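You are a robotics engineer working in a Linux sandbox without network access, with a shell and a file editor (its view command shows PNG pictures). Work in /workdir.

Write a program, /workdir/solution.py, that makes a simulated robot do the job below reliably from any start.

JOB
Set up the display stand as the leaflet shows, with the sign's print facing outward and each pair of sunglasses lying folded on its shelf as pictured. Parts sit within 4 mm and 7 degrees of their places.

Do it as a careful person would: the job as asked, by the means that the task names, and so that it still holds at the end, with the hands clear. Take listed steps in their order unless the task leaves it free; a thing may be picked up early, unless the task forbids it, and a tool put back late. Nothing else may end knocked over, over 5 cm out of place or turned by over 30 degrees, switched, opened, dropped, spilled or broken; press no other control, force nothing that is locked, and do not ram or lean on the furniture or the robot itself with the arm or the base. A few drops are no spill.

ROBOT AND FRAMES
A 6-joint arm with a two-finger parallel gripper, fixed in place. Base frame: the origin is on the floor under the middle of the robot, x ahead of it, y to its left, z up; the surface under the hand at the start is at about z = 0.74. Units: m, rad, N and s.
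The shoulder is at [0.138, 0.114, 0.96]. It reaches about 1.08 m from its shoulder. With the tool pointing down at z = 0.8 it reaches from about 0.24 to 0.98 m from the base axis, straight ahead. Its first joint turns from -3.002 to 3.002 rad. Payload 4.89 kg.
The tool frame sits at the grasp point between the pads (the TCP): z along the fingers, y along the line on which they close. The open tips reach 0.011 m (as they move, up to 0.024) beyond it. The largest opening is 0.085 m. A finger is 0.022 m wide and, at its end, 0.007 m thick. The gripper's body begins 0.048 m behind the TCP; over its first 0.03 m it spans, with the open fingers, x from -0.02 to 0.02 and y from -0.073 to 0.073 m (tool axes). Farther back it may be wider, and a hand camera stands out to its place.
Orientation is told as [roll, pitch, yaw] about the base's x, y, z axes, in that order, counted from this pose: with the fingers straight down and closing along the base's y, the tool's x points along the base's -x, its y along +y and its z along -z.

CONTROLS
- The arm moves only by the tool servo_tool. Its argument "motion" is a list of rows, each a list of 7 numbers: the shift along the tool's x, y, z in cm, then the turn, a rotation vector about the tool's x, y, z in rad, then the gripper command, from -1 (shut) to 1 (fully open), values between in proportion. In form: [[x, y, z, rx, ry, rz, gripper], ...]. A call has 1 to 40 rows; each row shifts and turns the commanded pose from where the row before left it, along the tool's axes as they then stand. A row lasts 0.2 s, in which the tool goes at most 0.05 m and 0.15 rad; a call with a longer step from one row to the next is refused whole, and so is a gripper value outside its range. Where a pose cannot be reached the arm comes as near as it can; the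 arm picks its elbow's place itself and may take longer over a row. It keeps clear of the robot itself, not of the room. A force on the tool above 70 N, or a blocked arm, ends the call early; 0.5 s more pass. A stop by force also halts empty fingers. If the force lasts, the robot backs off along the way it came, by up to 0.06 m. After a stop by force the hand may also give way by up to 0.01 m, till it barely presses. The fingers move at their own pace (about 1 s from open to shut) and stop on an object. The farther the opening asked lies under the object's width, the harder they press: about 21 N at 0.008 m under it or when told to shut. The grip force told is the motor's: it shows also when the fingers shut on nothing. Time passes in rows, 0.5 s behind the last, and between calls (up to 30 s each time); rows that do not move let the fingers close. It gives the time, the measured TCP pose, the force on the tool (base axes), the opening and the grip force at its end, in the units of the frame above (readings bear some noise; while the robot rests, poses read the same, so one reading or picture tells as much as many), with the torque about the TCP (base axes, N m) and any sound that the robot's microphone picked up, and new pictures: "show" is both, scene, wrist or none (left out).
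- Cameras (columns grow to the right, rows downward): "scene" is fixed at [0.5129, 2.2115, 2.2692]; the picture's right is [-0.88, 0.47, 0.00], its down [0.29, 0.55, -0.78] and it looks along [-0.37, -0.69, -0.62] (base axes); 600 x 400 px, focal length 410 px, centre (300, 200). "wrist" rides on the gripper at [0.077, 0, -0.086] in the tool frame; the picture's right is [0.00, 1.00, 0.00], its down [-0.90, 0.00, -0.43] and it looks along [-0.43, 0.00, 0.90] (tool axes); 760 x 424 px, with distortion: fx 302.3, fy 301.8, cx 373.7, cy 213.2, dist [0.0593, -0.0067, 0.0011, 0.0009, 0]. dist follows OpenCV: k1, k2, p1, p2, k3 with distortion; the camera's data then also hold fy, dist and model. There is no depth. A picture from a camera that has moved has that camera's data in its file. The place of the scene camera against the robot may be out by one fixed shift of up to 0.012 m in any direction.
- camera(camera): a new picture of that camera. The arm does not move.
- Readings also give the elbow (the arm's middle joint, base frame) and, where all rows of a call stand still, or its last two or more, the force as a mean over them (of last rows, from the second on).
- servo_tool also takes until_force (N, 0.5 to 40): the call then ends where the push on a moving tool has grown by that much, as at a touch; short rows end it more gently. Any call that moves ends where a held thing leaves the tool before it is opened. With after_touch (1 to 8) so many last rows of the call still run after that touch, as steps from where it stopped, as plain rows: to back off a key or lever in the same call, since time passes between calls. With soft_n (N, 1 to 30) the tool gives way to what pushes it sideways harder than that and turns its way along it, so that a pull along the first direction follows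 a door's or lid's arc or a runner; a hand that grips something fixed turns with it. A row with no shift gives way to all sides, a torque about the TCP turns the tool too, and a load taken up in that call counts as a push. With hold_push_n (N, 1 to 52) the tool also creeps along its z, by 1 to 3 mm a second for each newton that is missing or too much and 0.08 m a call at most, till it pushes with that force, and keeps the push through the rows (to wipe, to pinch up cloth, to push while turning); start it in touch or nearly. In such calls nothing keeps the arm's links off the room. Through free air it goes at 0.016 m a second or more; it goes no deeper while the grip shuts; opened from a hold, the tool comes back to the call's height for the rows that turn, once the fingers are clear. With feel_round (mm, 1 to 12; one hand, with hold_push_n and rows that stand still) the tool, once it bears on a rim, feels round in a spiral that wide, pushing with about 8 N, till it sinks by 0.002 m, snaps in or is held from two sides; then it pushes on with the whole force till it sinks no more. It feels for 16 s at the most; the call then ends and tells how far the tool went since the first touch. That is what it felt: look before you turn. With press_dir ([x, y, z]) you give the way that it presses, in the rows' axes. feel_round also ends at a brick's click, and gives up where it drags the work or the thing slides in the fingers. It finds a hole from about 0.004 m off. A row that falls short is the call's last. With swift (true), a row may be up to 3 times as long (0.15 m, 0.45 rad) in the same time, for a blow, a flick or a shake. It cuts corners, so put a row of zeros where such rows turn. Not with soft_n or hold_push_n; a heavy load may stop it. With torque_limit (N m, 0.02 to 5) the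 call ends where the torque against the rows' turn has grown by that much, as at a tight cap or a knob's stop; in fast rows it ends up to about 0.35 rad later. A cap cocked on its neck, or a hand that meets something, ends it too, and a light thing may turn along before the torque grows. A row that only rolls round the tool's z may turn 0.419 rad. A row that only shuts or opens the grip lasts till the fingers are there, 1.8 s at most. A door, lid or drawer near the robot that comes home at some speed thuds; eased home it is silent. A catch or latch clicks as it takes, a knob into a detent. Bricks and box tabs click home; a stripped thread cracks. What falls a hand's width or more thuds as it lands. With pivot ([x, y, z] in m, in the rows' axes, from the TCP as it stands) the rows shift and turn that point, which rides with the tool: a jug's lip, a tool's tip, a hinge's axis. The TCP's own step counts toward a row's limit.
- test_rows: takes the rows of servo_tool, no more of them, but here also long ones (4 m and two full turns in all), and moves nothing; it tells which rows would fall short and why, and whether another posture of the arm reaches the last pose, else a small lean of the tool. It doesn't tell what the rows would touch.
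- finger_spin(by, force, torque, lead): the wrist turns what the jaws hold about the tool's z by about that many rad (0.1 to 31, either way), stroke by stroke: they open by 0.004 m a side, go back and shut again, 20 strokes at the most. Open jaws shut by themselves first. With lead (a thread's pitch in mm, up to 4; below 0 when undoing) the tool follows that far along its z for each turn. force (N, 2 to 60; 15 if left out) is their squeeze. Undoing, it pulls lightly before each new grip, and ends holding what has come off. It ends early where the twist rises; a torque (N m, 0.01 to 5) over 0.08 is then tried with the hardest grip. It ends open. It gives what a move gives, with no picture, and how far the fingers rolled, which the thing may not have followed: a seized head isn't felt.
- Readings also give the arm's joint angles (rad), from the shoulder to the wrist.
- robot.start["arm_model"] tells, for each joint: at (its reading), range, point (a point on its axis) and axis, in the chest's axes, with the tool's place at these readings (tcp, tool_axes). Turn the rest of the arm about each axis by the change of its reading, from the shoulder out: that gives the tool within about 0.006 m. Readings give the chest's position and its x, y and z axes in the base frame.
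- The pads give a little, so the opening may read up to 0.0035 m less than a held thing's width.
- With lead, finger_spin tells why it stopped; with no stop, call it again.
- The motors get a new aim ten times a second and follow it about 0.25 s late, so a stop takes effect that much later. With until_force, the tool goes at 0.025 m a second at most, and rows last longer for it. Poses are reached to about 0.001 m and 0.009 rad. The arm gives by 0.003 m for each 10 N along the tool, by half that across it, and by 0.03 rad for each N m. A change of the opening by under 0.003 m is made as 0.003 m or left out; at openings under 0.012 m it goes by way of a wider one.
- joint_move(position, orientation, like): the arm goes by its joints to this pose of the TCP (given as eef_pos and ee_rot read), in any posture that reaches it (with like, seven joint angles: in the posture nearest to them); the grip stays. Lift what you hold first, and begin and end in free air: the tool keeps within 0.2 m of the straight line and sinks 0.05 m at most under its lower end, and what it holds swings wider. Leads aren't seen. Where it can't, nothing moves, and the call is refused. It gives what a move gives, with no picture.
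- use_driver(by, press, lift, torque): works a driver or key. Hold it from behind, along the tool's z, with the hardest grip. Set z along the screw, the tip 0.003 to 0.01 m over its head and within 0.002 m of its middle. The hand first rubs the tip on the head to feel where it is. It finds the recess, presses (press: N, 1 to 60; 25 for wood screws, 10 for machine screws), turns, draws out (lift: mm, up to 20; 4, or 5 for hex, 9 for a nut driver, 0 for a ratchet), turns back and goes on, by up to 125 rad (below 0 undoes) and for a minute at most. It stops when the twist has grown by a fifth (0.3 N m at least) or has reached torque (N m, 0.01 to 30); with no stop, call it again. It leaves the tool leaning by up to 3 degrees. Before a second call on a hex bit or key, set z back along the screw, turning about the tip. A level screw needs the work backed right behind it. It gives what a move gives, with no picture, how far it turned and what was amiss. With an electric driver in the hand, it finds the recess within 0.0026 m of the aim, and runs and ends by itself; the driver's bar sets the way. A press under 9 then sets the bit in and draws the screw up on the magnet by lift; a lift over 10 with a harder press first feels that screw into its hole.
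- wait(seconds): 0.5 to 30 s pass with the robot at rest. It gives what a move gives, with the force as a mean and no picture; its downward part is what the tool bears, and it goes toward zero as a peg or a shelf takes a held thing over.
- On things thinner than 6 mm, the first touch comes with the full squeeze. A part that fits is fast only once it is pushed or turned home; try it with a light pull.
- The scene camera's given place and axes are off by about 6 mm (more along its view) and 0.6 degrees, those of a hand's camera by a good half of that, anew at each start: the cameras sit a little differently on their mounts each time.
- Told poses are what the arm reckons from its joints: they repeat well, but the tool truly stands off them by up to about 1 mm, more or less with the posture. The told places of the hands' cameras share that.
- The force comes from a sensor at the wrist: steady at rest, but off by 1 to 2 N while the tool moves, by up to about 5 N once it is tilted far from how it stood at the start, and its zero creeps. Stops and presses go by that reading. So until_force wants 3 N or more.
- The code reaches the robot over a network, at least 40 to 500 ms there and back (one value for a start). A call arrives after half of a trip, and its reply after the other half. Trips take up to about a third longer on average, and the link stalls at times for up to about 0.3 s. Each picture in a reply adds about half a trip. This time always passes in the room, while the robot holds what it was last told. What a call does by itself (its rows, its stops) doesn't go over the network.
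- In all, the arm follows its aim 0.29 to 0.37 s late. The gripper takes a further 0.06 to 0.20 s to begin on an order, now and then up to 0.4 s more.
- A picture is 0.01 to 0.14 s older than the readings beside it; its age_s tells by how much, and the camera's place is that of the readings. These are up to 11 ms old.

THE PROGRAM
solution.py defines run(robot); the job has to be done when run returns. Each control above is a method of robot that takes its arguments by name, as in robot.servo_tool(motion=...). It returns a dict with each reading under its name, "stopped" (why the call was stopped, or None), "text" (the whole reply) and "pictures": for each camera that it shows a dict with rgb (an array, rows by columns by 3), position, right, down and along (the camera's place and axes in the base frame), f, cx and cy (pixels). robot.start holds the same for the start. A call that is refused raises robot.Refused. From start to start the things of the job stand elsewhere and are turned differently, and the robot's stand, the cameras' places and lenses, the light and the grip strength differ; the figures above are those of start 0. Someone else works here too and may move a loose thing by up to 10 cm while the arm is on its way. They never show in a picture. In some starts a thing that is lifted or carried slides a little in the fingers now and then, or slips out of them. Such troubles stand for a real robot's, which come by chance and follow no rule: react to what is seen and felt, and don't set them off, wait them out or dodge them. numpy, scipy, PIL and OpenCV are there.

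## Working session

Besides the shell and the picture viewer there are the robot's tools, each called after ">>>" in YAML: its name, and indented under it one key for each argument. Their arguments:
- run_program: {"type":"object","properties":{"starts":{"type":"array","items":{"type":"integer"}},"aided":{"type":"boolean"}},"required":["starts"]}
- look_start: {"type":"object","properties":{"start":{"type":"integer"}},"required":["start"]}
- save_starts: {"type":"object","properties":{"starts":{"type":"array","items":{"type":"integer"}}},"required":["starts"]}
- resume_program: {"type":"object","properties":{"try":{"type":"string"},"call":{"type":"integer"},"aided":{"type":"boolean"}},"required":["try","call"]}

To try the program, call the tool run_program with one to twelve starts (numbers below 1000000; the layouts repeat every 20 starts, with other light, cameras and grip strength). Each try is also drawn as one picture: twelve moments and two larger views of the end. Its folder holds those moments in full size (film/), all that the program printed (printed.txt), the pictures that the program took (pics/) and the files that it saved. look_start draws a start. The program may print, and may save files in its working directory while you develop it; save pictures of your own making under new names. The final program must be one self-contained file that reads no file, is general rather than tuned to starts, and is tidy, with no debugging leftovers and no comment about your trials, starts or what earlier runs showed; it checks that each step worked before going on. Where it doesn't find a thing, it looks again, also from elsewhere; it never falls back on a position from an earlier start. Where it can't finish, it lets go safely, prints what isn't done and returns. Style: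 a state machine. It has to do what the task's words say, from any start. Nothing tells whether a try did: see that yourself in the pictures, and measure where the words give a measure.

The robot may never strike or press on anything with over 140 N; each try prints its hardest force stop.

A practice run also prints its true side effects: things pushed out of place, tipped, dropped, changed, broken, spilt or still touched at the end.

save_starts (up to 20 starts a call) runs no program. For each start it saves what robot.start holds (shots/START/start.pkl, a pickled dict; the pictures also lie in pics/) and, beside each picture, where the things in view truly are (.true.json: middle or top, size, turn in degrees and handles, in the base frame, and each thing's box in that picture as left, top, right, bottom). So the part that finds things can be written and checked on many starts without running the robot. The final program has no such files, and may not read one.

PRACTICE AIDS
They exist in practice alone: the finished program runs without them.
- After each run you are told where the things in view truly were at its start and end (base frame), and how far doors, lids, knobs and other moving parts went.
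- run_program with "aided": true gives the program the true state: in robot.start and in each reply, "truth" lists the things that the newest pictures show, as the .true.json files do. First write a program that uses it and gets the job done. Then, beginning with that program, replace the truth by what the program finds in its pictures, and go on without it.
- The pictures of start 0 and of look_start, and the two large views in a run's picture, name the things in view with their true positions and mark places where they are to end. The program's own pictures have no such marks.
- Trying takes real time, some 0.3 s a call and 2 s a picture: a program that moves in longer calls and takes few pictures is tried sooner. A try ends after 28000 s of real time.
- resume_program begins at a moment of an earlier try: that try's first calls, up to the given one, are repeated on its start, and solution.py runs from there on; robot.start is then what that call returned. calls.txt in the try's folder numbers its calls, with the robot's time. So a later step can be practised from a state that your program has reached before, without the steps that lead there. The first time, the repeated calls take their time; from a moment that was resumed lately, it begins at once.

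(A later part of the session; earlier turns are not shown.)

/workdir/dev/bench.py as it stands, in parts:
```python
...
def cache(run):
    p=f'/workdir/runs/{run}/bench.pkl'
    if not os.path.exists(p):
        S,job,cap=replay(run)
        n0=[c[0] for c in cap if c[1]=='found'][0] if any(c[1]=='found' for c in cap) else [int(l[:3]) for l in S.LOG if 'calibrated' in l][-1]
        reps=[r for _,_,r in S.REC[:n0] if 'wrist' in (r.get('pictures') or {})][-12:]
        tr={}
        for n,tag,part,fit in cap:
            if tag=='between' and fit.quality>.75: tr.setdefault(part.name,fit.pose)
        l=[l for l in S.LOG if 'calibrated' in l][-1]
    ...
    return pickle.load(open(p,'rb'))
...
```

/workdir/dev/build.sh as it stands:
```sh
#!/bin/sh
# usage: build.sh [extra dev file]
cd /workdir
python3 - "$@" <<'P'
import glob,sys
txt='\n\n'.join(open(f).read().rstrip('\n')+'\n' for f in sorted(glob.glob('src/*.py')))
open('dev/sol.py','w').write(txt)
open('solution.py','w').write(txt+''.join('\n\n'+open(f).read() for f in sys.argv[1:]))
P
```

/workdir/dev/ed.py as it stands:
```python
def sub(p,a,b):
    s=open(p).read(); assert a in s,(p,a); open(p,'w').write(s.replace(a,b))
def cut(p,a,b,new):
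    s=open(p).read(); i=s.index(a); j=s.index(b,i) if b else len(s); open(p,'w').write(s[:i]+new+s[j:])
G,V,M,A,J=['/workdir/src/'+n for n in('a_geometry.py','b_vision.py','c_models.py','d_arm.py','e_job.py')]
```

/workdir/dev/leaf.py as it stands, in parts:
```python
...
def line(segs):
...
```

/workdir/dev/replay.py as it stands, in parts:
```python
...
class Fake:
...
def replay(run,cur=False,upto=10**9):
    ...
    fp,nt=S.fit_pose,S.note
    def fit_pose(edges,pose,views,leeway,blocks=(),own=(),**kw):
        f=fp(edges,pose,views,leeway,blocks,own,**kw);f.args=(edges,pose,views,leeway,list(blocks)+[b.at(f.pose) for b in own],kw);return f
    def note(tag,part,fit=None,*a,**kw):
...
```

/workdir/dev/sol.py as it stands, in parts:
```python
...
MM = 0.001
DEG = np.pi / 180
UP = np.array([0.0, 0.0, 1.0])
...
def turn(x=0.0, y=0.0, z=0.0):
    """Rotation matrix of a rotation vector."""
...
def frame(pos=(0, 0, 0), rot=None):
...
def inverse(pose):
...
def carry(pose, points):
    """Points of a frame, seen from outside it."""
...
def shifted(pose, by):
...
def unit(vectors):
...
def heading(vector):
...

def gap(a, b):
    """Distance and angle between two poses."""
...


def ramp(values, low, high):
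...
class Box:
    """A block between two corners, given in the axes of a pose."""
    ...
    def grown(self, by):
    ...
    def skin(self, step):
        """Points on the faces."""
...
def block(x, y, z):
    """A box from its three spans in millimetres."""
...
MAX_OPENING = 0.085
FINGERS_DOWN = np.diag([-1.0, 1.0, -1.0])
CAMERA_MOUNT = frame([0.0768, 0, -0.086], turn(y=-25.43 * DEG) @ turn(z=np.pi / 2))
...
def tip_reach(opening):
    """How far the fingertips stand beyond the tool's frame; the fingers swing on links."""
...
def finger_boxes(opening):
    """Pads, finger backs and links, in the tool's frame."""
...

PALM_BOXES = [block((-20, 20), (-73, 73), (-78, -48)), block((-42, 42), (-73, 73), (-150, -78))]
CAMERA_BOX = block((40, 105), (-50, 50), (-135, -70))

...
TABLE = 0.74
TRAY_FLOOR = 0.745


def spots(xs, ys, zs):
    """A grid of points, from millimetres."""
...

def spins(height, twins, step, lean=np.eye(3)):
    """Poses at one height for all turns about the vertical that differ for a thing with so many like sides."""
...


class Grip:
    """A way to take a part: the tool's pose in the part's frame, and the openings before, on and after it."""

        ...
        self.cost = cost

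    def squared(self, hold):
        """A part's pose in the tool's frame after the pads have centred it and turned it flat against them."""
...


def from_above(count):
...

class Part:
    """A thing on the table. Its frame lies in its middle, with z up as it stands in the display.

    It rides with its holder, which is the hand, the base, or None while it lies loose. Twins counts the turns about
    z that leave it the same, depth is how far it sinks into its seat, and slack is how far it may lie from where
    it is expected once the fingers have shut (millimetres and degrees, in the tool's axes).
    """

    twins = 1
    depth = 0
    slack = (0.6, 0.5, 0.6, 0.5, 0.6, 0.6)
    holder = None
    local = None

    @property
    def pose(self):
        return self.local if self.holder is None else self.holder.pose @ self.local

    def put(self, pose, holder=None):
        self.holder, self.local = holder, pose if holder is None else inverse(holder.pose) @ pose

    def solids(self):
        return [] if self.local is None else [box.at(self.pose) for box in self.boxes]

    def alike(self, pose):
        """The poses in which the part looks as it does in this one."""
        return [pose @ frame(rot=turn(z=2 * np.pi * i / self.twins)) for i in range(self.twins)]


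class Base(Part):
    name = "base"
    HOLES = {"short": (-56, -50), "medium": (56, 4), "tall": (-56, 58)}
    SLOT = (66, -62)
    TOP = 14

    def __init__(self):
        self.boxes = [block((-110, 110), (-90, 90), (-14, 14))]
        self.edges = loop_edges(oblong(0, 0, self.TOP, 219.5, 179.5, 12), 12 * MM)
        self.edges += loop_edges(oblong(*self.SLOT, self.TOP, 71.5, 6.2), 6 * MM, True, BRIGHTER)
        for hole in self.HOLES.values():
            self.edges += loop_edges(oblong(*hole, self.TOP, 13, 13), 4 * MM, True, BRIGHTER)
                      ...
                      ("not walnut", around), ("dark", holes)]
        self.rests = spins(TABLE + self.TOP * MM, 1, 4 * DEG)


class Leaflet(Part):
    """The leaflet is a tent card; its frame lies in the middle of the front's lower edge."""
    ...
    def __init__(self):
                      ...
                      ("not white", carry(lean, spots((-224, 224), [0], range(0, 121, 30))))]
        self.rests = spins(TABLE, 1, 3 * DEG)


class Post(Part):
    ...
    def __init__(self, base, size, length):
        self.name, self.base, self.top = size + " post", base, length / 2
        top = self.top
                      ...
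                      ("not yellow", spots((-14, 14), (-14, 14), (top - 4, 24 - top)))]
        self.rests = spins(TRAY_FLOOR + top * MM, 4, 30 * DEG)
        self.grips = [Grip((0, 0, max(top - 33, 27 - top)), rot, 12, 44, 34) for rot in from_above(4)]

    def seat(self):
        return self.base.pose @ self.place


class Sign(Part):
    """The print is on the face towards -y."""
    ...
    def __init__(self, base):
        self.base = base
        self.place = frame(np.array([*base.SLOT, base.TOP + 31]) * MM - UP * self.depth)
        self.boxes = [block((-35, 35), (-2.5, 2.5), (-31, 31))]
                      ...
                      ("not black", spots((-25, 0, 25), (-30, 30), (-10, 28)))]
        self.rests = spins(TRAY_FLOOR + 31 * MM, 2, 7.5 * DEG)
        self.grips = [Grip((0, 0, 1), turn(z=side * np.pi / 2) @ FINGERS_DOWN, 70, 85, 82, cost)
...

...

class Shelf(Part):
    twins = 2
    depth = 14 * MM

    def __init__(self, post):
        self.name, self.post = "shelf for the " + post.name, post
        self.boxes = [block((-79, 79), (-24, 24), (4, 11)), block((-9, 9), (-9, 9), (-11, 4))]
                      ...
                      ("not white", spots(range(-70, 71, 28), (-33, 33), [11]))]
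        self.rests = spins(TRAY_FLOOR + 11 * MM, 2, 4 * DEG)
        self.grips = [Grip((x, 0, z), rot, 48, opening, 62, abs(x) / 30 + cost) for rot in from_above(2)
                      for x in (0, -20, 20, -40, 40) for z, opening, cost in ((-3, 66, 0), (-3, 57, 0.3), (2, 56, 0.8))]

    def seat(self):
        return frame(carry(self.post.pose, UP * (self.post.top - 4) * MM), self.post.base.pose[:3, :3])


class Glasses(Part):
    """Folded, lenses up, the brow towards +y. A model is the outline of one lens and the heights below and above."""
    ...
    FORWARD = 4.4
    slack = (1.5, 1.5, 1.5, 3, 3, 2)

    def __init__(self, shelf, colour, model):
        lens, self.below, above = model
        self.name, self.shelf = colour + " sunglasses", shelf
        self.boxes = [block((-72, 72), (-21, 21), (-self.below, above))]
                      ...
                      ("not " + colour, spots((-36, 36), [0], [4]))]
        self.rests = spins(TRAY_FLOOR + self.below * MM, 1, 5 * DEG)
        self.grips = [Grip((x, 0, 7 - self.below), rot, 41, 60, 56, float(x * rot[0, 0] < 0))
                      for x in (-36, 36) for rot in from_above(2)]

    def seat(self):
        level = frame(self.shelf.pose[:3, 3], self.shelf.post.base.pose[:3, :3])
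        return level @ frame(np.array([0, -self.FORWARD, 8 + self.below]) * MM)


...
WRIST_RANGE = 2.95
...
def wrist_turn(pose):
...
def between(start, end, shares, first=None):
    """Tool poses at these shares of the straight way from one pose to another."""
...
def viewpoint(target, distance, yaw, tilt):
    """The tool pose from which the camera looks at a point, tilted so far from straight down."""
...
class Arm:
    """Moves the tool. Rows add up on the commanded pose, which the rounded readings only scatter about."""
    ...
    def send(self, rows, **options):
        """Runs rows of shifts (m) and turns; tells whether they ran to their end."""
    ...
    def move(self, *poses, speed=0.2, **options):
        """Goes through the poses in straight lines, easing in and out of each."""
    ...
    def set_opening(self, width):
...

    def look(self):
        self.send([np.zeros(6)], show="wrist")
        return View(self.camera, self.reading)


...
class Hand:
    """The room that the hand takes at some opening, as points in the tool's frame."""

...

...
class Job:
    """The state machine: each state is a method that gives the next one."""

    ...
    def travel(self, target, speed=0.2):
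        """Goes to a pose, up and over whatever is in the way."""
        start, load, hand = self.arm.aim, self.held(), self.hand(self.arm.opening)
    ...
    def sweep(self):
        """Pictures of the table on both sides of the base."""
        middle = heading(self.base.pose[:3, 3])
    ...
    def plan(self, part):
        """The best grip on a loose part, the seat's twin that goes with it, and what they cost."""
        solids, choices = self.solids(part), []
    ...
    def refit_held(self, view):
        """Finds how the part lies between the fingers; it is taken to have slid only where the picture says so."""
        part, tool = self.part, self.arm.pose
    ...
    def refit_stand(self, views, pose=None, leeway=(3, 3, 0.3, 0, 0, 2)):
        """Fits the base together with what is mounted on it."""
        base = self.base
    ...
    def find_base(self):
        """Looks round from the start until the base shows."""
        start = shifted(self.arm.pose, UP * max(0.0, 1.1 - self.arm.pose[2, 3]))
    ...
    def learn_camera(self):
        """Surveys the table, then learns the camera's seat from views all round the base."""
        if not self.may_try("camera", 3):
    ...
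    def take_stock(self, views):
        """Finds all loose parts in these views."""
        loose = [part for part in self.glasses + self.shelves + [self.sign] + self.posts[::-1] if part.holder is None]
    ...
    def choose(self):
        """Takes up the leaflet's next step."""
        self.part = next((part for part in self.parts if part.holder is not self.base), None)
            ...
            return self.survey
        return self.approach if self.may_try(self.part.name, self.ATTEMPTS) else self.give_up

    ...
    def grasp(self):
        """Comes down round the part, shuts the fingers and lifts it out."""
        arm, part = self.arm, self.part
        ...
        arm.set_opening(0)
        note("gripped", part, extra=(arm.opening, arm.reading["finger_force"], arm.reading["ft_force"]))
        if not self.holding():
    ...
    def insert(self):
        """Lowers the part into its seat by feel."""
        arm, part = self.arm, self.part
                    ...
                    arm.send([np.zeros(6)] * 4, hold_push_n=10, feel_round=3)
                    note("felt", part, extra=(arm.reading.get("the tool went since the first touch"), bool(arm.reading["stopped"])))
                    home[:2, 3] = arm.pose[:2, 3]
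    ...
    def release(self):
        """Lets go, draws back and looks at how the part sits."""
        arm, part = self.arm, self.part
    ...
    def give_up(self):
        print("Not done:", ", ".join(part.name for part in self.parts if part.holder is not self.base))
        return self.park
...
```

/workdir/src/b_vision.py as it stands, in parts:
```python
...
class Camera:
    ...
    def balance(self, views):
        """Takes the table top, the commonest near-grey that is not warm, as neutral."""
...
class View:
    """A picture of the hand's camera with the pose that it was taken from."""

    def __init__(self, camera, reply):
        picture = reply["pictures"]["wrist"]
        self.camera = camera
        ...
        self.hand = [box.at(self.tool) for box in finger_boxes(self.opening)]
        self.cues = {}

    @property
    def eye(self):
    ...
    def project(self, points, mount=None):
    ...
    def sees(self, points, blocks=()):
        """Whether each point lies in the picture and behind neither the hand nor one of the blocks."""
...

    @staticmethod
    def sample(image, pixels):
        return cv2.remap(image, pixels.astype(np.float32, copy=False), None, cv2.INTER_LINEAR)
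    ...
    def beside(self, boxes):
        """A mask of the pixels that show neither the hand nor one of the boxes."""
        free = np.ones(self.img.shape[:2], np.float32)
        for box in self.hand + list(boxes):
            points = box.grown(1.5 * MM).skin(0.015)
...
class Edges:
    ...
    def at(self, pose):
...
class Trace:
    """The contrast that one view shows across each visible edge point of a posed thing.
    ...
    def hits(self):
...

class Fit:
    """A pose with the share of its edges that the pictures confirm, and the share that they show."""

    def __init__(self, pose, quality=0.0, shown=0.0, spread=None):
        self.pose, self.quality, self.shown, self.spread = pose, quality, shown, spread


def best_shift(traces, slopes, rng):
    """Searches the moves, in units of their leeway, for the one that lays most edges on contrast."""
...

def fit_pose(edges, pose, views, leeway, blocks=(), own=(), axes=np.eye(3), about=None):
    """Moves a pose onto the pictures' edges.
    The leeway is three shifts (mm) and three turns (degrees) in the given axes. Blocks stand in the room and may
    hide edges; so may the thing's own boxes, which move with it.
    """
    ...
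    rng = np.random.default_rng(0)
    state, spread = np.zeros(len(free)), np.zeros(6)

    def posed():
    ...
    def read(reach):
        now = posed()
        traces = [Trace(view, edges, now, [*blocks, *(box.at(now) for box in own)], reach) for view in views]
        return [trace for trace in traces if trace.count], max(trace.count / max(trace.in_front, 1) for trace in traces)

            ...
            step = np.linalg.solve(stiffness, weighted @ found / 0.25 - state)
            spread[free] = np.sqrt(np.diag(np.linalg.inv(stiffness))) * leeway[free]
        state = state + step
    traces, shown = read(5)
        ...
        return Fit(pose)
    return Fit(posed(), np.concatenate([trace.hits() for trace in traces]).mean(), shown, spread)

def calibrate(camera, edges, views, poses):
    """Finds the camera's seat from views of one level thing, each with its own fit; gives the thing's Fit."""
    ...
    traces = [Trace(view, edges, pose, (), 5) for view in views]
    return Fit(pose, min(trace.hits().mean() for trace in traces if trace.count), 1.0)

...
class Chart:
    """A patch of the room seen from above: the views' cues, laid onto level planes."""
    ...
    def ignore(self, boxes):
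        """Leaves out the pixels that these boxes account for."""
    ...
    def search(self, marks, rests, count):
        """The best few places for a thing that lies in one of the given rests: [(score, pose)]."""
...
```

```bash
cd /workdir && python3 - <<'P'
import sys;sys.path.insert(0,'dev')
from ed import *
# ---- geometry
sub(G,'''def gap(a, b):''','''def slant(pose):
    """The angle by which a frame's z leans from the vertical."""
    return np.arccos(np.clip(pose[2, 2], -1, 1))


def gap(a, b):''')
sub(G,"PALM_BOXES = [block((-20, 20), (-73, 73), (-78, -48)), block((-42, 42), (-73, 73), (-150, -78))]\nCAMERA_BOX = block((40, 105), (-50, 50), (-135, -70))",
"""BODY_BOXES = [block((-20, 20), (-73, 73), (-78, -48)), block((-42, 42), (-73, 73), (-150, -78)),
              block((40, 105), (-50, 50), (-135, -70)), block((-50, 50), (-50, 50), (-280, -150))]""")
# ---- vision
sub(V,'''    def __init__(self, camera, reply):
        picture''','''    def __init__(self, camera, reply, load=()):
        picture''')
sub(V,"        self.cues = {}\n\n    @property","        self.load = [box.at(self.tool) for box in load]\n        self.cues = {}\n\n    @property")
sub(V,'''neither the hand nor one of the boxes."""''','''neither the hand, nor its load, nor one of the boxes."""''')
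sub(V,"for box in self.hand + list(boxes):","for box in self.hand + self.load + list(boxes):")
cut(V,"class Fit:","def best_shift",'''class Fit:
    """A pose with the share of its edges that the views confirm, all and the last alone, and the share they show."""

    def __init__(self, pose, quality=0.0, latest=0.0, shown=0.0):
        self.pose, self.quality, self.latest, self.shown = pose, quality, latest, shown


''')
sub(V,"def fit_pose(edges, pose, views, leeway, blocks=(), own=(), axes=np.eye(3), about=None):","def fit_pose(edges, pose, views, leeway, blocks=(), own=(), axes=np.eye(3), about=None, held=False):")
sub(V,"""    hide edges; so may the thing's own boxes, which move with it.""","""    hide edges; so may the thing's own boxes, which move with it, and the hand's load, unless the thing is held.""")
sub(V,"    state, spread = np.zeros(len(free)), np.zeros(6)\n","    state = np.zeros(len(free))\n")
sub(V,"""        traces = [Trace(view, edges, now, [*blocks, *(box.at(now) for box in own)], reach) for view in views]
""","""        hiding = [*blocks, *(box.at(now) for box in own)]
        traces = [Trace(view, edges, now, hiding + ([] if held else view.load), reach) for view in views]
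""")
sub(V,"            spread[free] = np.sqrt(np.diag(np.linalg.inv(stiffness))) * leeway[free]\n","")
sub(V,"""    return Fit(posed(), np.concatenate([trace.hits() for trace in traces]).mean(), shown, spread)""",
"""    hits = [trace.hits() for trace in traces]
    return Fit(posed(), np.concatenate(hits).mean(), hits[-1].mean() * (traces[-1].view is views[-1]), shown)""")
sub(V,"if trace.count), 1.0)","if trace.count))")
# ---- models
cut(M,"def spins(","class Grip:","")
cut(M,"class Part:","class Base(Part):",'''class Part:
    """A thing on the table. Its frame lies in its middle, with z up as it stands in the display.

    It rides with its holder, which is the hand, the base, or None while it lies loose. Twins counts the turns about
    z that leave it the same, and depth is how far it sinks into its seat. Rests are the ways in which it is laid
    out, and falls the ways in which it may come to lie. Play is how far a loose one may lie off such a way, in its
    own axes, and slack how far a held one may lie off its grip, in the tool's (millimetres and degrees).
    """

    twins = 1
    depth = 0
    play = (4, 4, 2, 0, 0, 8)
    slack = (0.6, 0.5, 0.6, 0.5, 0.6, 0.6)
    falls = ()
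    support = holder = local = None

    @property
    def pose(self):
        return self.local if self.holder is None else self.holder.pose @ self.local

    def put(self, pose, holder=None):
        self.holder, self.local = holder, pose if holder is None else inverse(holder.pose) @ pose

    def solids(self):
        return [] if self.local is None else [box.at(self.pose) for box in self.boxes]

    def heights(self, pose):
        """The heights of its lowest and highest corners in this pose."""
        corners = np.concatenate([carry(pose, box.corners()) for box in self.boxes])
        return corners[:, 2].min(), corners[:, 2].max()

    def alike(self, pose):
        """The poses in which the part looks as it does in this one."""
        return [pose @ frame(rot=turn(z=2 * np.pi * i / self.twins)) for i in range(self.twins)]

    def lying(self, floor, span, step, roll=0):
        """Its poses on a floor, rolled about its x and then turned about the vertical in steps (degrees)."""
        lean = turn(x=roll * DEG)
        height = floor - self.heights(frame(rot=lean))[0]
        return [frame(UP * height, turn(z=angle * DEG) @ lean) for angle in np.arange(0, span, step)]

    def corrected(self, pose, views):
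        """The pose, with what the outline alone leaves open."""
        return pose


''')
sub(M,"TRAY_FLOOR = 0.745\n","TRAY_FLOOR = 0.745\nBASE_TOP = 0.768\n")
sub(M,"spins(TABLE + self.TOP * MM, 1, 4 * DEG)","self.lying(TABLE, 360, 4)")
sub(M,"spins(TABLE, 1, 3 * DEG)","[frame(UP * TABLE, turn(z=angle * DEG)) for angle in range(0, 360, 3)]")
sub(M,"spins(TRAY_FLOOR + top * MM, 4, 30 * DEG)","self.lying(TRAY_FLOOR, 90, 30)")
sub(M,"spins(TRAY_FLOOR + 31 * MM, 2, 7.5 * DEG)","self.lying(TRAY_FLOOR, 180, 7.5)")
sub(M,"spins(TRAY_FLOOR + 11 * MM, 2, 4 * DEG)","""self.lying(TRAY_FLOOR, 180, 4)
        self.falls = [self.lying(BASE_TOP, 180, 6)] + [self.lying(floor, 360, 6, 45) for floor in (TRAY_FLOOR, BASE_TOP)]""")
sub(M,"spins(TRAY_FLOOR + self.below * MM, 1, 5 * DEG)","self.lying(TRAY_FLOOR, 360, 5)\n        self.falls = [self.lying(BASE_TOP, 360, 6)]")
sub(M,"self.name, self.base, self.top = size + \" post\", base, length / 2","self.name, self.support, self.top = size + \" post\", base, length / 2")
sub(M,"self.base.pose @ self.place","self.support.pose @ self.place")
sub(M,"        self.base = base\n","        self.support = base\n")
sub(M,"self.name, self.post = \"shelf for the \" + post.name, post","self.name, self.support = \"shelf for the \" + post.name, post")
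sub(M,"        return frame(carry(self.post.pose, UP * (self.post.top - 4) * MM), self.post.base.pose[:3, :3])","        post = self.support\n        return frame(carry(post.pose, UP * (post.top - 4) * MM), post.support.pose[:3, :3])")
sub(M,"self.name, self.shelf = colour + \" sunglasses\", shelf","self.name, self.support = colour + \" sunglasses\", shelf")
sub(M,"frame(self.shelf.pose[:3, 3], self.shelf.post.base.pose[:3, :3])","frame(self.support.pose[:3, 3], self.support.seat()[:3, :3])")
sub(M,"    twins = 2\n    depth = 14 * MM\n","    twins = 2\n    depth = 14 * MM\n    play = (4, 4, 3, 5, 3, 8)\n")
sub(M,"    slack = (1.5, 1.5, 1.5, 3, 3, 2)","    play = (4, 4, 3, 4, 3, 8)\n    slack = (1.5, 1.5, 1.5, 3, 3, 2)")
sub(M,"((-3, 66, 0), (-3, 57, 0.3), (2, 56, 0.8))","((-3, 66, 0), (-3, 57, 0.3), (2, 56, 0.8), (5.5, 56, 1.1))")
sub(M,"""[Grip((x, 0, 7 - self.below), rot, 41, 60, 56, float(x * rot[0, 0] < 0))
                      for x in (-36, 36) for rot in from_above(2)]""","""[Grip((x, 0, z - self.below), rot, 41, 60, 56, float(x * rot[0, 0] < 0) + cost)
                      for x in (-36, 36) for rot in from_above(2) for z, cost in ((7, 0), (15, 4))]""")
cut(M,"    @staticmethod\n    def print_shown","class Shelf(Part):",'''    def corrected(self, pose, views):
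        """The pose or its other way round, whichever has the print on the face that shows brighter lines."""
        poses, votes = (pose, pose @ frame(rot=turn(z=np.pi))), [0.0, 0.0]
        for side, way in enumerate(poses):
            lines = [carry(way, spots(range(-26, 27, 2), [-2.5], rows)) for rows in ((27, 17, 15), (-5, -8, -11))]
            for view in views:
                seen = view.sees(lines[0], view.load) & view.sees(lines[1], view.load)
                if unit(view.eye - way[:3, 3]) @ way[:3, 1] < -0.2 and seen.mean() > 0.3:
                    ink, blank = (view.sample(view.layers, view.project(line[seen])[None])[..., :3].mean() for line in lines)
                    votes[side] += np.clip(np.log((ink + 6) / (blank + 6)) - 0.25, -0.25, 0.5)
        return poses[int(np.argmax(votes))]


''')
# ---- arm
sub(A,'''    def look(self):
        self.send([np.zeros(6)], show="wrist")
        return View(self.camera, self.reading)''','''    def look(self, load):
        self.send([np.zeros(6)], show="wrist")
        return View(self.camera, self.reading, load)''')
P
cat > src/e_job.py <<'P'
# ---------------------------------------------------------------- the job

class Hand:
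    """The room that the hand takes at some opening, as points in the tool's frame."""

    def __init__(self, opening):
        self.fingers = np.concatenate([box.skin(5 * MM) for box in finger_boxes(opening)])
        self.body = np.concatenate([box.skin(12 * MM) for box in BODY_BOXES])


def clearance(points, solids):
    """How far the points keep from the solids and the table."""
    return min([points[:, 2].min() - TABLE] + [box.distance(points).min() for box in solids])


class Job:
    """The state machine: each state is a method that gives the next one."""

    def __init__(self, robot):
        self.arm = Arm(robot)
        self.base, self.leaflet = Base(), Leaflet()
        self.posts = [Post(self.base, size, length) for size, length in (("short", 50), ("medium", 85), ("tall", 120))]
        self.sign = Sign(self.base)
        self.shelves = [Shelf(post) for post in self.posts]
        self.glasses = [Glasses(shelf, colour, model) for shelf, colour, model in zip(
            self.shelves, ("yellow", "teal", "pink"), (Glasses.SLIM, Glasses.BOLD, Glasses.SLIM))]
        self.parts = self.posts + [self.sign] + self.shelves + self.glasses
        self.part = self.grip = self.twin = self.hold = self.origin = None
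        self.views, self.snags = [], []
        self.tries, self.hands = {}, {}

    def run(self):
        state = self.find_base
        while state:
            state = state()

    # ------------------------------------------------------------ book-keeping

    def may_try(self, step, limit):
        """Counts a try of a step for the part in hand, and tells whether it is within the limit."""
        key = step, self.part
        self.tries[key] = self.tries.get(key, 0) + 1
        return self.tries[key] <= limit

    def hand(self, opening):
        key = round(opening / MM)
        if key not in self.hands:
            self.hands[key] = Hand(key * MM)
        return self.hands[key]

    def solids(self, *but):
        return [box for part in [self.base, self.leaflet] + self.parts if part not in but for box in part.solids()]

    def held(self):
        return next((part for part in self.parts if part.holder is self.arm), None)

    def load(self):
        """The held part's boxes in the tool's frame."""
        part = self.held()
        return [box.at(part.local) for box in part.boxes] if part else []

    def holding(self):
        over = self.arm.opening - self.grip.width
        return -3.5 * MM < over < 2 * MM

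    def goal(self):
        return self.part.alike(self.part.seat())[self.twin]

    def seated(self, part, slack=1.0):
        """Whether a part lies in its place."""
        if part.pose is None or part.support is not self.base and part.support.holder is not self.base:
            return False
        gaps = [gap(part.pose, seat) for seat in part.alike(part.seat())]
        return any(distance < 3 * MM * slack and angle < 5 * DEG * slack for distance, angle in gaps)

    # ------------------------------------------------------------ moving

    def bulk(self):
        """Points all over the hand and its load, in the tool's frame."""
        hand = self.hand(self.arm.opening)
        return np.concatenate([hand.fingers[::3], hand.body] + [box.grown(5 * MM).skin(6 * MM) for box in self.load()])

    def travel(self, target, speed=0.2):
        """Goes to a pose, up and over whatever is in the way."""
        start, points, solids = self.arm.aim, self.bulk(), self.solids(self.held())
        height = max(start[2, 3], target[2, 3])
        while True:
            rise, over = (shifted(pose, UP * (height - pose[2, 3])) for pose in (start, target))
            swept = np.concatenate([carry(pose, points) for pose in between(rise, over, np.linspace(0, 1, 14))])
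            if height > 1.15 or min(clearance(swept, solids), swept[:, 2].min() - BASE_TOP) > 0.012:
                break
            height += 0.01
        corners = [pose for pose in (rise, over) if min(gap(pose, start)[0], gap(pose, target)[0]) > 2 * MM]
        return self.arm.move(*corners, target, speed=speed)

    def plan(self, part):
        """The best grip on a loose part, the seat's twin that goes with it, and what they cost."""
        def cost(pose, opening, solids):
            hand = self.hand(opening)
            room = min(clearance(carry(pose, hand.fingers), solids), clearance(carry(pose, hand.body), solids) - 5 * MM)
            wrist = wrist_turn(pose)
            return 3 * ramp(room, 5 * MM, 0) + 20 * (room < 0) + 0.2 * wrist + 50 * (wrist > WRIST_RANGE)

        around, beside, choices = self.solids(part) + self.snags, self.solids(part, part.support), []
        for grip in part.grips:
            pick = cost(part.pose @ grip.pose, grip.opening, around) + grip.cost
            choices += [(pick + cost(seat @ grip.pose, grip.release, beside), grip, twin)
                        for twin, seat in enumerate(part.alike(part.seat()))]
        return min(choices, key=lambda choice: choice[0])

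    # ------------------------------------------------------------ looking

    def look(self):
        return self.arm.look(self.load())

    def view_from(self, pose):
        """A picture from this pose, or from as far above it as the hand has room."""
        points, solids = self.bulk(), self.solids(self.held())
        while clearance(carry(pose, points), solids) < 8 * MM and pose[2, 3] < 1.15:
            pose = shifted(pose, UP * 0.01)
        self.travel(pose)
        return self.look()

    def sweep(self):
        """Pictures of the table on both sides of the base."""
        sides = heading(self.base.pose[:3, 3]) + np.linspace(-40, 40, 7) * DEG
        return [self.view_from(viewpoint(np.array([radius * np.cos(side), radius * np.sin(side), TABLE]), 0.49, side, 15 * DEG))
                for side, radius in zip(sides, (0.68, 0.57) * 4)]

    def look_round(self, spot, distance=0.32):
        """Pictures of one place from four sides."""
        return [self.view_from(viewpoint(spot, distance, heading(spot) + yaw * DEG, tilt * DEG))
                for yaw, tilt in ((80, 22), (0, 25), (0, 0), (-80, 22))]

    def refit(self, part, views, leeway, pose=None, **options):
        """Fits a part; others may hide its edges, and so may the block that a post or the sign stands in."""
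        pose = part.pose if pose is None else pose
        blocks = [box.grown(1.5 * MM) for box in self.solids(part, self.base, self.leaflet, self.held())]
        if isinstance(part, (Post, Sign)) and part.holder is not self.arm and slant(pose) < 20 * DEG:
            blocks.append(Box([-0.06, -0.06, 0], [0.06, 0.06, BASE_TOP + MM], frame([*pose[:2, 3], 0])))
        return fit_pose(part.edges, pose, views, leeway, blocks, held=part.holder is self.arm, **options)

    def refit_loose(self, part, views, pose=None, share=1.0):
        """Fits a loose part with a share of its play; it is taken as level unless it plainly leans."""
        pose = part.pose if pose is None else pose
        play = np.multiply(part.play, share)
        fit = self.refit(part, views, play, pose, axes=pose[:3, :3])
        if 0.01 * DEG < slant(fit.pose) < 3 * DEG:
            level = frame(fit.pose[:3, 3], turn(z=heading(fit.pose[:, 0])))
            fit = self.refit(part, views, play * (0.5, 0.5, 0.5, 0, 0, 0.5), level)
        fit.pose = part.corrected(fit.pose, views)
        return fit

    def refit_held(self, view):
        """Finds how the part lies between the fingers; it is taken to have slid only where the picture says so."""
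        part, tool = self.part, self.arm.pose
        options = {"axes": tool[:3, :3], "about": carry(tool, UP * 5 * MM)}
        fit = self.refit(part, [view], part.slack, tool @ self.hold, **options)
        note("held", part, fit, tool, old=tool @ self.hold)
        if fit.quality < 0.85:
            slim = isinstance(part, (Post, Sign))
            starts = [shifted(tool @ frame(rot=turn(y=pitch * DEG)) @ self.hold, -UP * drop * MM)
                      for drop in (0, 10) for pitch in ((0,) if slim else (0, -10, 10, -20, 20))]
            leeway = np.maximum(part.slack, (0, 0, 5, 0, 0, 0) if slim else (3, 0, 5, 0, 6, 0))
            slid = max((self.refit(part, [view], leeway, pose, **options) for pose in starts), key=lambda f: f.quality)
            note("  wide", part, slid, tool, old=tool @ self.hold)
            if slid.quality > max(fit.quality + 0.12, 0.7):
                fit, self.hold = slid, inverse(tool) @ slid.pose
        if fit.quality > 0.5:
            part.put(fit.pose, self.arm)
        return fit.quality > 0.5

    def refit_stand(self, views, pose=None, leeway=(3, 3, 0.3, 0, 0, 2)):
        """Fits the base together with what is mounted on it."""
        base = self.base
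        mounted = [part for part in self.parts if part.holder is base]
        edges = sum((part.edges.at(part.local) for part in mounted), base.edges)
        own = [box.at(part.local) for part in mounted for box in part.boxes if part not in self.glasses] + base.boxes
        own = [box.grown(-0.7 * MM) for box in own]
        own += [Box(part.boxes[0].low, part.boxes[0].high * [1, 1, -0.5], part.local)
                for part in mounted if part in self.glasses]
        blocks = [box.grown(2 * MM) for box in self.solids(base, self.leaflet, self.held(), *mounted)]
        fit = fit_pose(edges, base.pose if pose is None else pose, views, leeway, blocks, own)
        note("stand", base, fit)
        if fit.quality > 0.65:
            base.put(fit.pose)
        return fit.quality > 0.65

    def locate_stand(self, views):
        """Fits the stand where it was, or else where these views show it."""
        if self.refit_stand(views):
            return True
        mounted = [part for part in self.parts if part.holder is self.base]
        marks = self.base.marks + [(part.marks[0][0], carry(part.local, part.marks[0][1])) for part in mounted]
        places = Chart(views, self.base.pose[:3, 3], 0.2, 4 * MM).search(marks, self.base.rests, 4)
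        return any(self.refit_stand(views, pose, (6, 6, 0.5, 0, 0, 4)) for _, pose in places)

    def locate(self, part, chart):
        """Searches a chart for a loose part: in its seat, as it is laid out, then as it may have fallen."""
        part.put(None)
        skip = [self.base] + ([] if part in self.shelves else self.shelves)
        chart.ignore([box.grown(4 * MM) for box in self.solids(*skip)])
        best, found = 0.45, None
        if self.tries.get(("insert", part)):
            found = self.refit_loose(part, chart.views, part.seat())
            best, found = (found.quality, found) if found.quality > 0.65 else (best, None)
        for rests in (part.rests, *part.falls):
            if best > 0.7:
                break
            for score, pose in chart.search(part.marks, rests, 5):
                for angle in ((0, 30, 60) if isinstance(part, Post) else (0,)) if score > 0.62 else ():
                    fit = self.refit_loose(part, chart.views, pose @ frame(rot=turn(z=angle * DEG)))
                    if score * fit.quality > best:
                        best, found = score * fit.quality, fit
        if found:
            part.put(found.pose)
            note("found", part, found, extra="merit %.2f slant %.0f" % (best, slant(found.pose) / DEG))
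        return bool(found)

    # ------------------------------------------------------------ states: getting to know the table

    def find_base(self):
        """Looks round from the start until the base shows."""
        start = shifted(self.arm.pose, UP * max(0.0, 1.1 - self.arm.pose[2, 3]))
        self.arm.move(start)
        views = []
        for angle in (0, -70, -140, 70):
            self.arm.move(frame(start[:3, 3], turn(z=angle * DEG) @ start[:3, :3]))
            views.append(self.look())
            self.arm.camera.balance(views)
            for score, pose in Chart(views, start[:3, 3], 0.55, 4 * MM).search(self.base.marks, self.base.rests, 4):
                fit = self.refit(self.base, views[-1:], (10, 10, 6, 0.5, 0.5, 4), pose)
                if fit.quality > 0.85 and fit.shown > 0.5:
                    self.base.put(fit.pose)
                    return self.learn_camera
        return self.give_up

    def learn_camera(self):
        """Surveys the table, then learns the camera's seat from views all round the base."""
        if not self.may_try("learn", 3):
            return self.give_up
        camera, base = self.arm.camera, self.base
        camera.mount = CAMERA_MOUNT
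        views = self.sweep()
        camera.balance(views)
        chart = Chart(views, base.pose[:3, 3], 0.55, 4 * MM)
        self.leaflet.put(chart.search(self.leaflet.marks, self.leaflet.rests, 1)[0][1])
        base.put(chart.search(base.marks, base.rests, 1)[0][1])
        top = carry(base.pose, UP * base.TOP * MM)
        for yaw, tilt, distance in ((90, 25, 0.27), (0, 30, 0.25), (0, 0, 0.3), (-90, 25, 0.27), (-160, 10, 0.27)):
            views.append(self.view_from(viewpoint(top, distance, heading(top) + yaw * DEG, tilt * DEG)))
        fits = [self.refit(base, [view], (10, 10, 6, 0.5, 0.5, 4)) for view in views]
        good = [i for i, fit in enumerate(fits) if fit.quality > 0.7 and fit.shown > 0.4]
        if len(views) - 5 not in good[-5:-4]:
            return self.learn_camera
        fit = calibrate(camera, base.edges, [views[i] for i in good], [fits[i].pose for i in good])
        note("calibrated", base, fit)
        if fit.quality < 0.7:
            return self.learn_camera
        base.put(fit.pose)
        return self.take_stock(views)

    def survey(self):
        """Looks over the whole table again."""
        if not self.may_try("survey", 3):
            return self.give_up
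        self.arm.set_opening(MAX_OPENING)
        views = self.sweep()
        self.locate_stand(views)
        return self.take_stock(views)

    def take_stock(self, views):
        """Finds all loose parts in these views."""
        loose = [part for part in self.glasses + self.shelves + [self.sign] + self.posts[::-1] if part.holder is None]
        for part in loose:
            part.put(None)
        chart = Chart(views, self.base.pose[:3, 3], 0.55, 4 * MM)
        for part in loose:
            self.locate(part, chart)
        return self.choose

    def seek(self):
        """Looks for a part round the place where it last was."""
        if not self.may_try("seek", 8):
            return self.give_up
        spot = np.array([*self.part.pose[:2, 3], BASE_TOP])
        self.part.put(self.part.pose)
        self.snags = []
        self.travel(shifted(self.arm.aim, UP * 0.04))
        self.arm.set_opening(MAX_OPENING)
        views = self.look_round(spot)
        self.part.put(None)
        if gap(frame(spot), self.base.pose)[0] < 0.2:
            self.locate_stand(views)
        return self.choose if self.locate(self.part, Chart(views, spot, 0.22, 3 * MM)) else self.survey

    # ------------------------------------------------------------ states: one part after the other

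    def choose(self):
        """Takes up the leaflet's next step."""
        for part in self.parts:
            if part.holder is None and self.seated(part, 1 + 0.3 * (self.tries.get(("insert", part), 0) > 2)):
                part.put(part.pose, self.base)
        part = next((part for part in self.parts if part.holder is not self.base), None)
        if part is not self.part:
            self.part, self.snags = part, []
        if part is None:
            return self.inspect
        if part in self.shelves and not self.tries.get(("insert", part)):
            self.deal_shelves()
        return self.survey if part.pose is None else self.approach

    def deal_shelves(self):
        """The shelves are all alike: the next one is the one that is easiest to take."""
        waiting = [shelf for shelf in self.shelves if shelf.holder is None]
        found = [shelf.pose for shelf in waiting if shelf.pose is not None]

        def deal(first):
            for shelf, pose in zip(waiting, found[first:] + found[:first] + [None] * len(waiting)):
                shelf.put(pose)
            return self.plan(self.part)[0]

        if found:
            deal(min(range(len(found)), key=deal))

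    def approach(self):
        """Looks at the part from one side of its grip and from just above it."""
        if not self.may_try("approach", 10):
            return self.give_up
        part = self.part
        cost, self.grip, self.twin = self.plan(part)
        note("plan", part, extra="%.1f" % cost)
        if cost > 20:
            return self.tip_back if part in self.shelves and slant(part.pose) > 15 * DEG else self.seek
        self.arm.set_opening(self.grip.opening)
        self.views = []
        for aside, above in ((0.06, 0.06), (0, 0.012)):
            pick = part.pose @ self.grip.pose
            tips = carry(pick, self.hand(self.grip.opening).fingers)[:, 2].min()
            pose = shifted(pick, UP * (part.heights(part.pose)[1] + above - tips))
            solids, points = self.solids(), self.bulk()
            pose = max((pose @ frame([0, side * aside, 0]) for side in (1, -1)),
                       key=lambda pose: clearance(carry(pose, points), solids))
            self.views.append(self.view_from(pose))
            fit = self.refit_loose(part, self.views)
            note("near", part, fit)
            if fit.latest < 0.62:
                return self.seek
            turned = gap(part.pose, fit.pose)[1]
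            part.put(fit.pose)
            if turned > 25 * DEG:
                return self.choose
        return self.grasp

    def grasp(self):
        """Comes down round the part, shuts the fingers and lifts it out."""
        arm, part, grip = self.arm, self.part, self.grip
        pick = part.pose @ grip.pose
        above = shifted(pick, UP * (arm.aim[2, 3] - pick[2, 3]))
        if not arm.move(above, pick, speed=0.025, until_force=5):
            note("bumped", part, extra=arm.reading["text"])
            return self.back_off
        fit = self.refit_loose(part, self.views + [self.look()], share=0.4)
        note("between", part, fit)
        if fit.latest < 0.6:
            return self.back_off
        part.put(fit.pose)
        distance, angle = gap(pick, part.pose @ grip.pose)
        if distance > 0.7 * MM or angle > DEG:
            arm.move(part.pose @ grip.pose, speed=0.02, until_force=5)
        arm.set_opening(0)
        note("gripped", part, extra=(arm.opening, arm.reading["finger_force"], arm.reading["ft_force"]))
        if not self.holding():
            arm.set_opening(grip.opening)
            return self.back_off
        self.origin, self.hold = arm.pose, grip.squared(inverse(arm.pose) @ part.pose)
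        part.put(arm.pose @ self.hold, arm)
        arm.rise(0.034, speed=0.04)
        if not self.holding():
            return self.lost
        return self.bring if self.refit_held(self.look()) else self.put_back

    def back_off(self):
        """Leaves a grip that did not work, and keeps the fingertips away from that place."""
        arm = self.arm
        self.snags += [box.at(arm.pose) for box in (
            Box(tip.low + UP * 0.037, tip.high + UP * 0.02) for tip in finger_boxes(arm.opening)[::4])]
        arm.rise(0.05, speed=0.05)
        return self.approach

    def bring(self):
        """Carries the part to just beside its seat and looks at both."""
        if not self.may_try("bring", 10):
            return self.put_back
        part = self.part
        stand, goal = self.base.pose, self.goal()
        aside = unit((goal @ inverse(part.local))[:3, 0] * [1, 1, 0]) * -0.016
        self.travel(shifted(goal, UP * (part.depth + 0.025) + aside) @ inverse(part.local), speed=0.15)
        if not self.holding():
            return self.lost
        view = self.look()
        if not self.refit_held(view):
            return self.put_back
        view.load = [box.at(view.tool).grown(2 * MM) for box in self.load()]
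        if not self.refit_stand([view]) and self.may_try("find stand", 2):
            return self.find_stand
        if gap(stand, self.base.pose)[0] > 4 * MM:
            return self.bring
        return self.touch_down if part.support is self.base else self.insert

    def find_stand(self):
        """Looks for the stand from farther away, with the part still in the hand."""
        views = self.look_round(self.base.pose[:3, 3], 0.42)
        if not self.holding():
            return self.lost
        return self.bring if self.locate_stand(views) else self.put_back

    def touch_down(self):
        """Stands a post or the sign on the base: the touch tells how far it sticks out, the picture how it leans."""
        arm, part = self.arm, self.part
        top = self.base.heights(self.base.pose)[1]
        arm.rise(top - part.heights(part.pose)[0] - 0.015, speed=0.012, until_force=4)
        if not self.holding():
            return self.lost
        view = self.look()
        touching = shifted(part.pose, UP * (top - part.heights(part.pose)[0]))
        fit = self.refit(part, [view], (0.5, 0.5, 0.3, 0.5, 1.5, 1), touching,
                         axes=view.tool[:3, :3], about=carry(view.tool, UP * 5 * MM))
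        note("touch", part, fit, view.tool)
        part.put(fit.pose if fit.quality > 0.6 else touching, arm)
        self.hold = part.local
        self.refit_stand([view])
        arm.rise(4 * MM, speed=0.02)
        return self.insert

    def insert(self):
        """Lowers the part into its seat by feel."""
        arm, part = self.arm, self.part
        if not self.may_try("insert", 6):
            return self.put_back
        home = self.goal() @ inverse(part.local)
        over = shifted(home, UP * (part.depth + 4 * MM))
        arm.move(shifted(over, UP * max(0.0, arm.aim[2, 3] - over[2, 3])), over, speed=0.025, until_force=6)
        short, felt = np.inf, not part.depth
        for _ in range(6):
            before = short
            arm.move(shifted(home, -UP * 6 * MM), speed=0.008, until_force=9 if part.depth else 4)
            if not self.holding():
                return self.lost
            short = arm.pose[2, 3] - home[2, 3]
            note("down", part, extra=(np.float64(round(short / MM, 1)), arm.reading["ft_force"], bool(arm.reading["stopped"])))
            if short < 2.5 * MM or before - short < MM and (felt or short < part.depth / 2):
                break
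            if before - short < MM:
                felt = True
                arm.send([np.zeros(6)] * 4, hold_push_n=10, feel_round=3, press_dir=(-arm.aim[2, :3]).tolist())
                note("felt", part, extra=(arm.reading.get("the tool went since the first touch"), bool(arm.reading["stopped"])))
                home[:2, 3] = arm.pose[:2, 3]
        if short < max(part.depth / 2, 6 * MM):
            return self.release
        arm.rise(0.025, speed=0.04)
        return self.bring

    def release(self):
        """Lets go, draws back and looks at how the part sits."""
        arm, part = self.arm, self.part
        part.put(part.pose)
        arm.set_opening(self.grip.release)
        arm.rise(0.085)
        view = self.look()
        self.refit_stand([view])
        goal = self.goal()
        if isinstance(part, Post):
            fit = self.refit(part, [view], (0.3, 0.3, 1, 1.5, 1.5, 2), goal, about=carry(goal, UP * (10 - part.top) * MM))
        else:
            fit = self.refit(part, [view], (2, 2, 1, 1.5, 1.5, 2), goal)
        note("placed", part, fit, goal, old=goal)
        part.put(fit.pose)
        return self.choose if fit.quality > 0.65 and self.seated(part) else self.seek

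    # ------------------------------------------------------------ states: mishaps and the end

    def lost(self):
        """The part has left the fingers."""
        note("LOST", self.part, extra=self.arm.reading["text"])
        self.part.put(frame([*self.part.pose[:2, 3], TABLE], self.part.pose[:3, :3]))
        return self.seek

    def put_back(self):
        """Sets the held part down where it was taken."""
        note("PUT BACK", self.part)
        self.set_down()
        return self.seek if self.may_try("put back", 3) else self.give_up

    def set_down(self):
        arm = self.arm
        self.travel(shifted(self.origin, UP * 0.04), speed=0.15)
        if self.holding():
            arm.move(shifted(self.origin, -UP * 3 * MM), speed=0.015, until_force=5)
        self.part.put(self.part.pose)
        arm.set_opening(self.grip.release)
        arm.rise(0.05)

    def tip_back(self):
        """Rights a shelf that lies on its socket and one edge: the shut fingers roll it back by its raised rim."""
        arm, shelf = self.arm, self.part
        pose = max(shelf.alike(shelf.pose), key=lambda pose: pose[2, 1])
        pivot, hook = carry(pose, np.array([[0, -9, -11], [0, 16, 8]]) * MM)
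        way = unit(np.cross(UP, pose[:3, 0]))
        offset = UP * (tip_reach(0) + MM) - way * 11 * MM
        rot = min((turn(z=heading(side * way)) @ FINGERS_DOWN for side in (1, -1)),
                  key=lambda rot: wrist_turn(frame(hook, rot)))
        arc = [frame(pivot + turn(*-pose[:3, 0] * angle) @ (hook - pivot) + offset, rot)
               for angle in np.linspace(0, np.arctan2(pose[2, 1], pose[2, 2]), 6)]
        start = shifted(arc[0], -way * 5 * MM)
        self.travel(shifted(start, UP * 0.04))
        arm.set_opening(0)
        arm.move(start, *arc, speed=0.015, until_force=8)
        note("tipped", shelf, extra=arm.reading["text"])
        return self.seek

    def inspect(self):
        """Looks the finished stand over; whatever is not in its place is taken up again."""
        self.arm.set_opening(MAX_OPENING)
        views = self.look_round(self.base.pose[:3, 3] + UP * 0.07)
        self.locate_stand(views)
        for part in [self.sign] + self.shelves + self.glasses:
            fit = self.refit(part, views, (2, 2, 1, 1, 1, 2))
            note("final", part, fit, part.seat(), old=min(part.alike(part.seat()), key=lambda s: gap(s, fit.pose)[1]))
            part.put(part.corrected(fit.pose, views), self.base)
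            if fit.quality < 0.5 or not self.seated(part, 1.3):
                self.part = part
                part.put(part.pose)
                return self.seek
        return self.park

    def give_up(self):
        if self.held():
            self.set_down()
        print("Not done:", ", ".join(part.name for part in self.parts if part.holder is not self.base))
        return self.park

    def park(self):
        """Lifts the hand clear of everything."""
        self.arm.rise(max(0.0, 1.05 - self.arm.aim[2, 3]))


def run(robot):
    Job(robot).run()
P
sed -i 's/def fit_pose(edges,pose,views,leeway,blocks=(),own=(),\*\*kw):/def fit_pose(edges,pose,views,leeway,blocks=(),own=(),**kw):/' dev/replay.py
dev/build.sh dev/harness.py
python3 dev/bench.py 012_start0 012_start1 013_start2 013_start3  013_start5 013_start6 | grep -v "^Not done"
```

```text
12 0 sho q0.81 0.7/7 | med q1.00 1.7/14 | tal q1.00 1.5/18 | sig q0.95 3.1/1 | she q0.94 1.2/0 | she q0.93 3.9/3 | she q0.90 1.2/0 | yel q0.92 0.7/0 | tea q0.89 1.4/0 | pin q0.95 1.7/0 5s
12 1 sho q0.97 1.6/3 | med q1.00 1.6/1 | tal q1.00 0.6/4 | sig q0.89 1.8/0 | she q0.87 1.8/0 | she q0.86 2.2/0 | she q0.78 7.2/0 | yel q0.97 0.2/0 | tea q0.97 1.3/0 | pin q0.95 1.4/0 5s
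13 2 sho q0.83 1.1/4 | med q0.98 | tal q0.94 | sig q0.93 | she q0.86 | she q0.80 | she q0.80 | yel q0.96 | tea q0.94 | pin q0.99 5s
13 3 sho q0.81 8.6/4 | med q0.89 1.5/0 | tal q0.94 1.9/7 | sig q0.86 3.1/0 | she q0.91 82.5/0 | she q0.91 1.7/0 | she q0.88 1.1/0 | yel q0.87 | tea q0.90 | pin q1.00 5s
13 5 sho q0.83 3.9/2 | med q0.92 0.5/2 | tal q1.00 1.3/11 | sig q0.89 1.5/0 | she q0.94 1.3/0 | she q0.88 79.2/6 | she q0.86 1.0/0 | yel q0.86 0.6/0 | tea q0.74 1.7/6 | pin q0.98 1.2/4 5s
13 6 sho q0.75 0.3/2 | med q0.98 1.3/7 | tal q1.00 1.7/12 | sig q0.99 0.5/0 | she q0.93 1.3/0 | she q0.92 1.3/0 | she q0.87 1.6/0 | yel q0.91 0.6/0 | tea q0.90 0.8/0 | pin q0.95 1.1/0 5s
```

```bash
cd /workdir && python3 - <<'P'
import sys;sys.path.insert(0,'dev')
from ed import *
sub(J,"""        for rests in (part.rests, *part.falls):
            if best > 0.7:""","""        for rests, share in [(part.rests, (1.2, 1.2, 0.2, 0, 0, 1))] + [(way, 1.2) for way in (part.rests, *part.falls)]:
            if best > 0.68:""")
sub(J,"pose @ frame(rot=turn(z=angle * DEG)))\n                    if score","pose @ frame(rot=turn(z=angle * DEG)), share)\n                    if score")
P
dev/build.sh dev/harness.py; python3 dev/bench.py 012_start0 012_start1 013_start5 | grep -v "^Not done"
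```

```text
12 0 sho q0.81 0.7/8 | med q1.00 1.7/13 | tal q1.00 1.2/18 | sig q0.93 1.9/1 | she q0.93 0.9/0 | she q0.90 1.0/0 | she q0.87 1.6/0 | yel q0.93 0.7/0 | tea q0.86 1.1/0 | pin q0.96 1.7/0 4s
12 1 sho q0.97 0.6/3 | med q0.94 0.6/1 | tal q1.00 0.5/4 | sig q0.89 0.6/0 | she q0.87 1.5/0 | she q0.86 1.7/0 | she q0.83 1.6/0 | yel q0.97 0.2/0 | tea q0.96 1.3/0 | pin q0.95 1.4/0 4s
13 5 sho q0.84 4.1/2 | med q0.92 0.8/3 | tal q1.00 1.4/11 | sig q0.89 1.0/0 | she q0.93 0.7/0 | she q0.87 0.5/0 | she q0.86 79.3/6 | yel q0.87 0.7/0 | tea q0.74 1.7/7 | pin q0.91 0.9/0 4s
```

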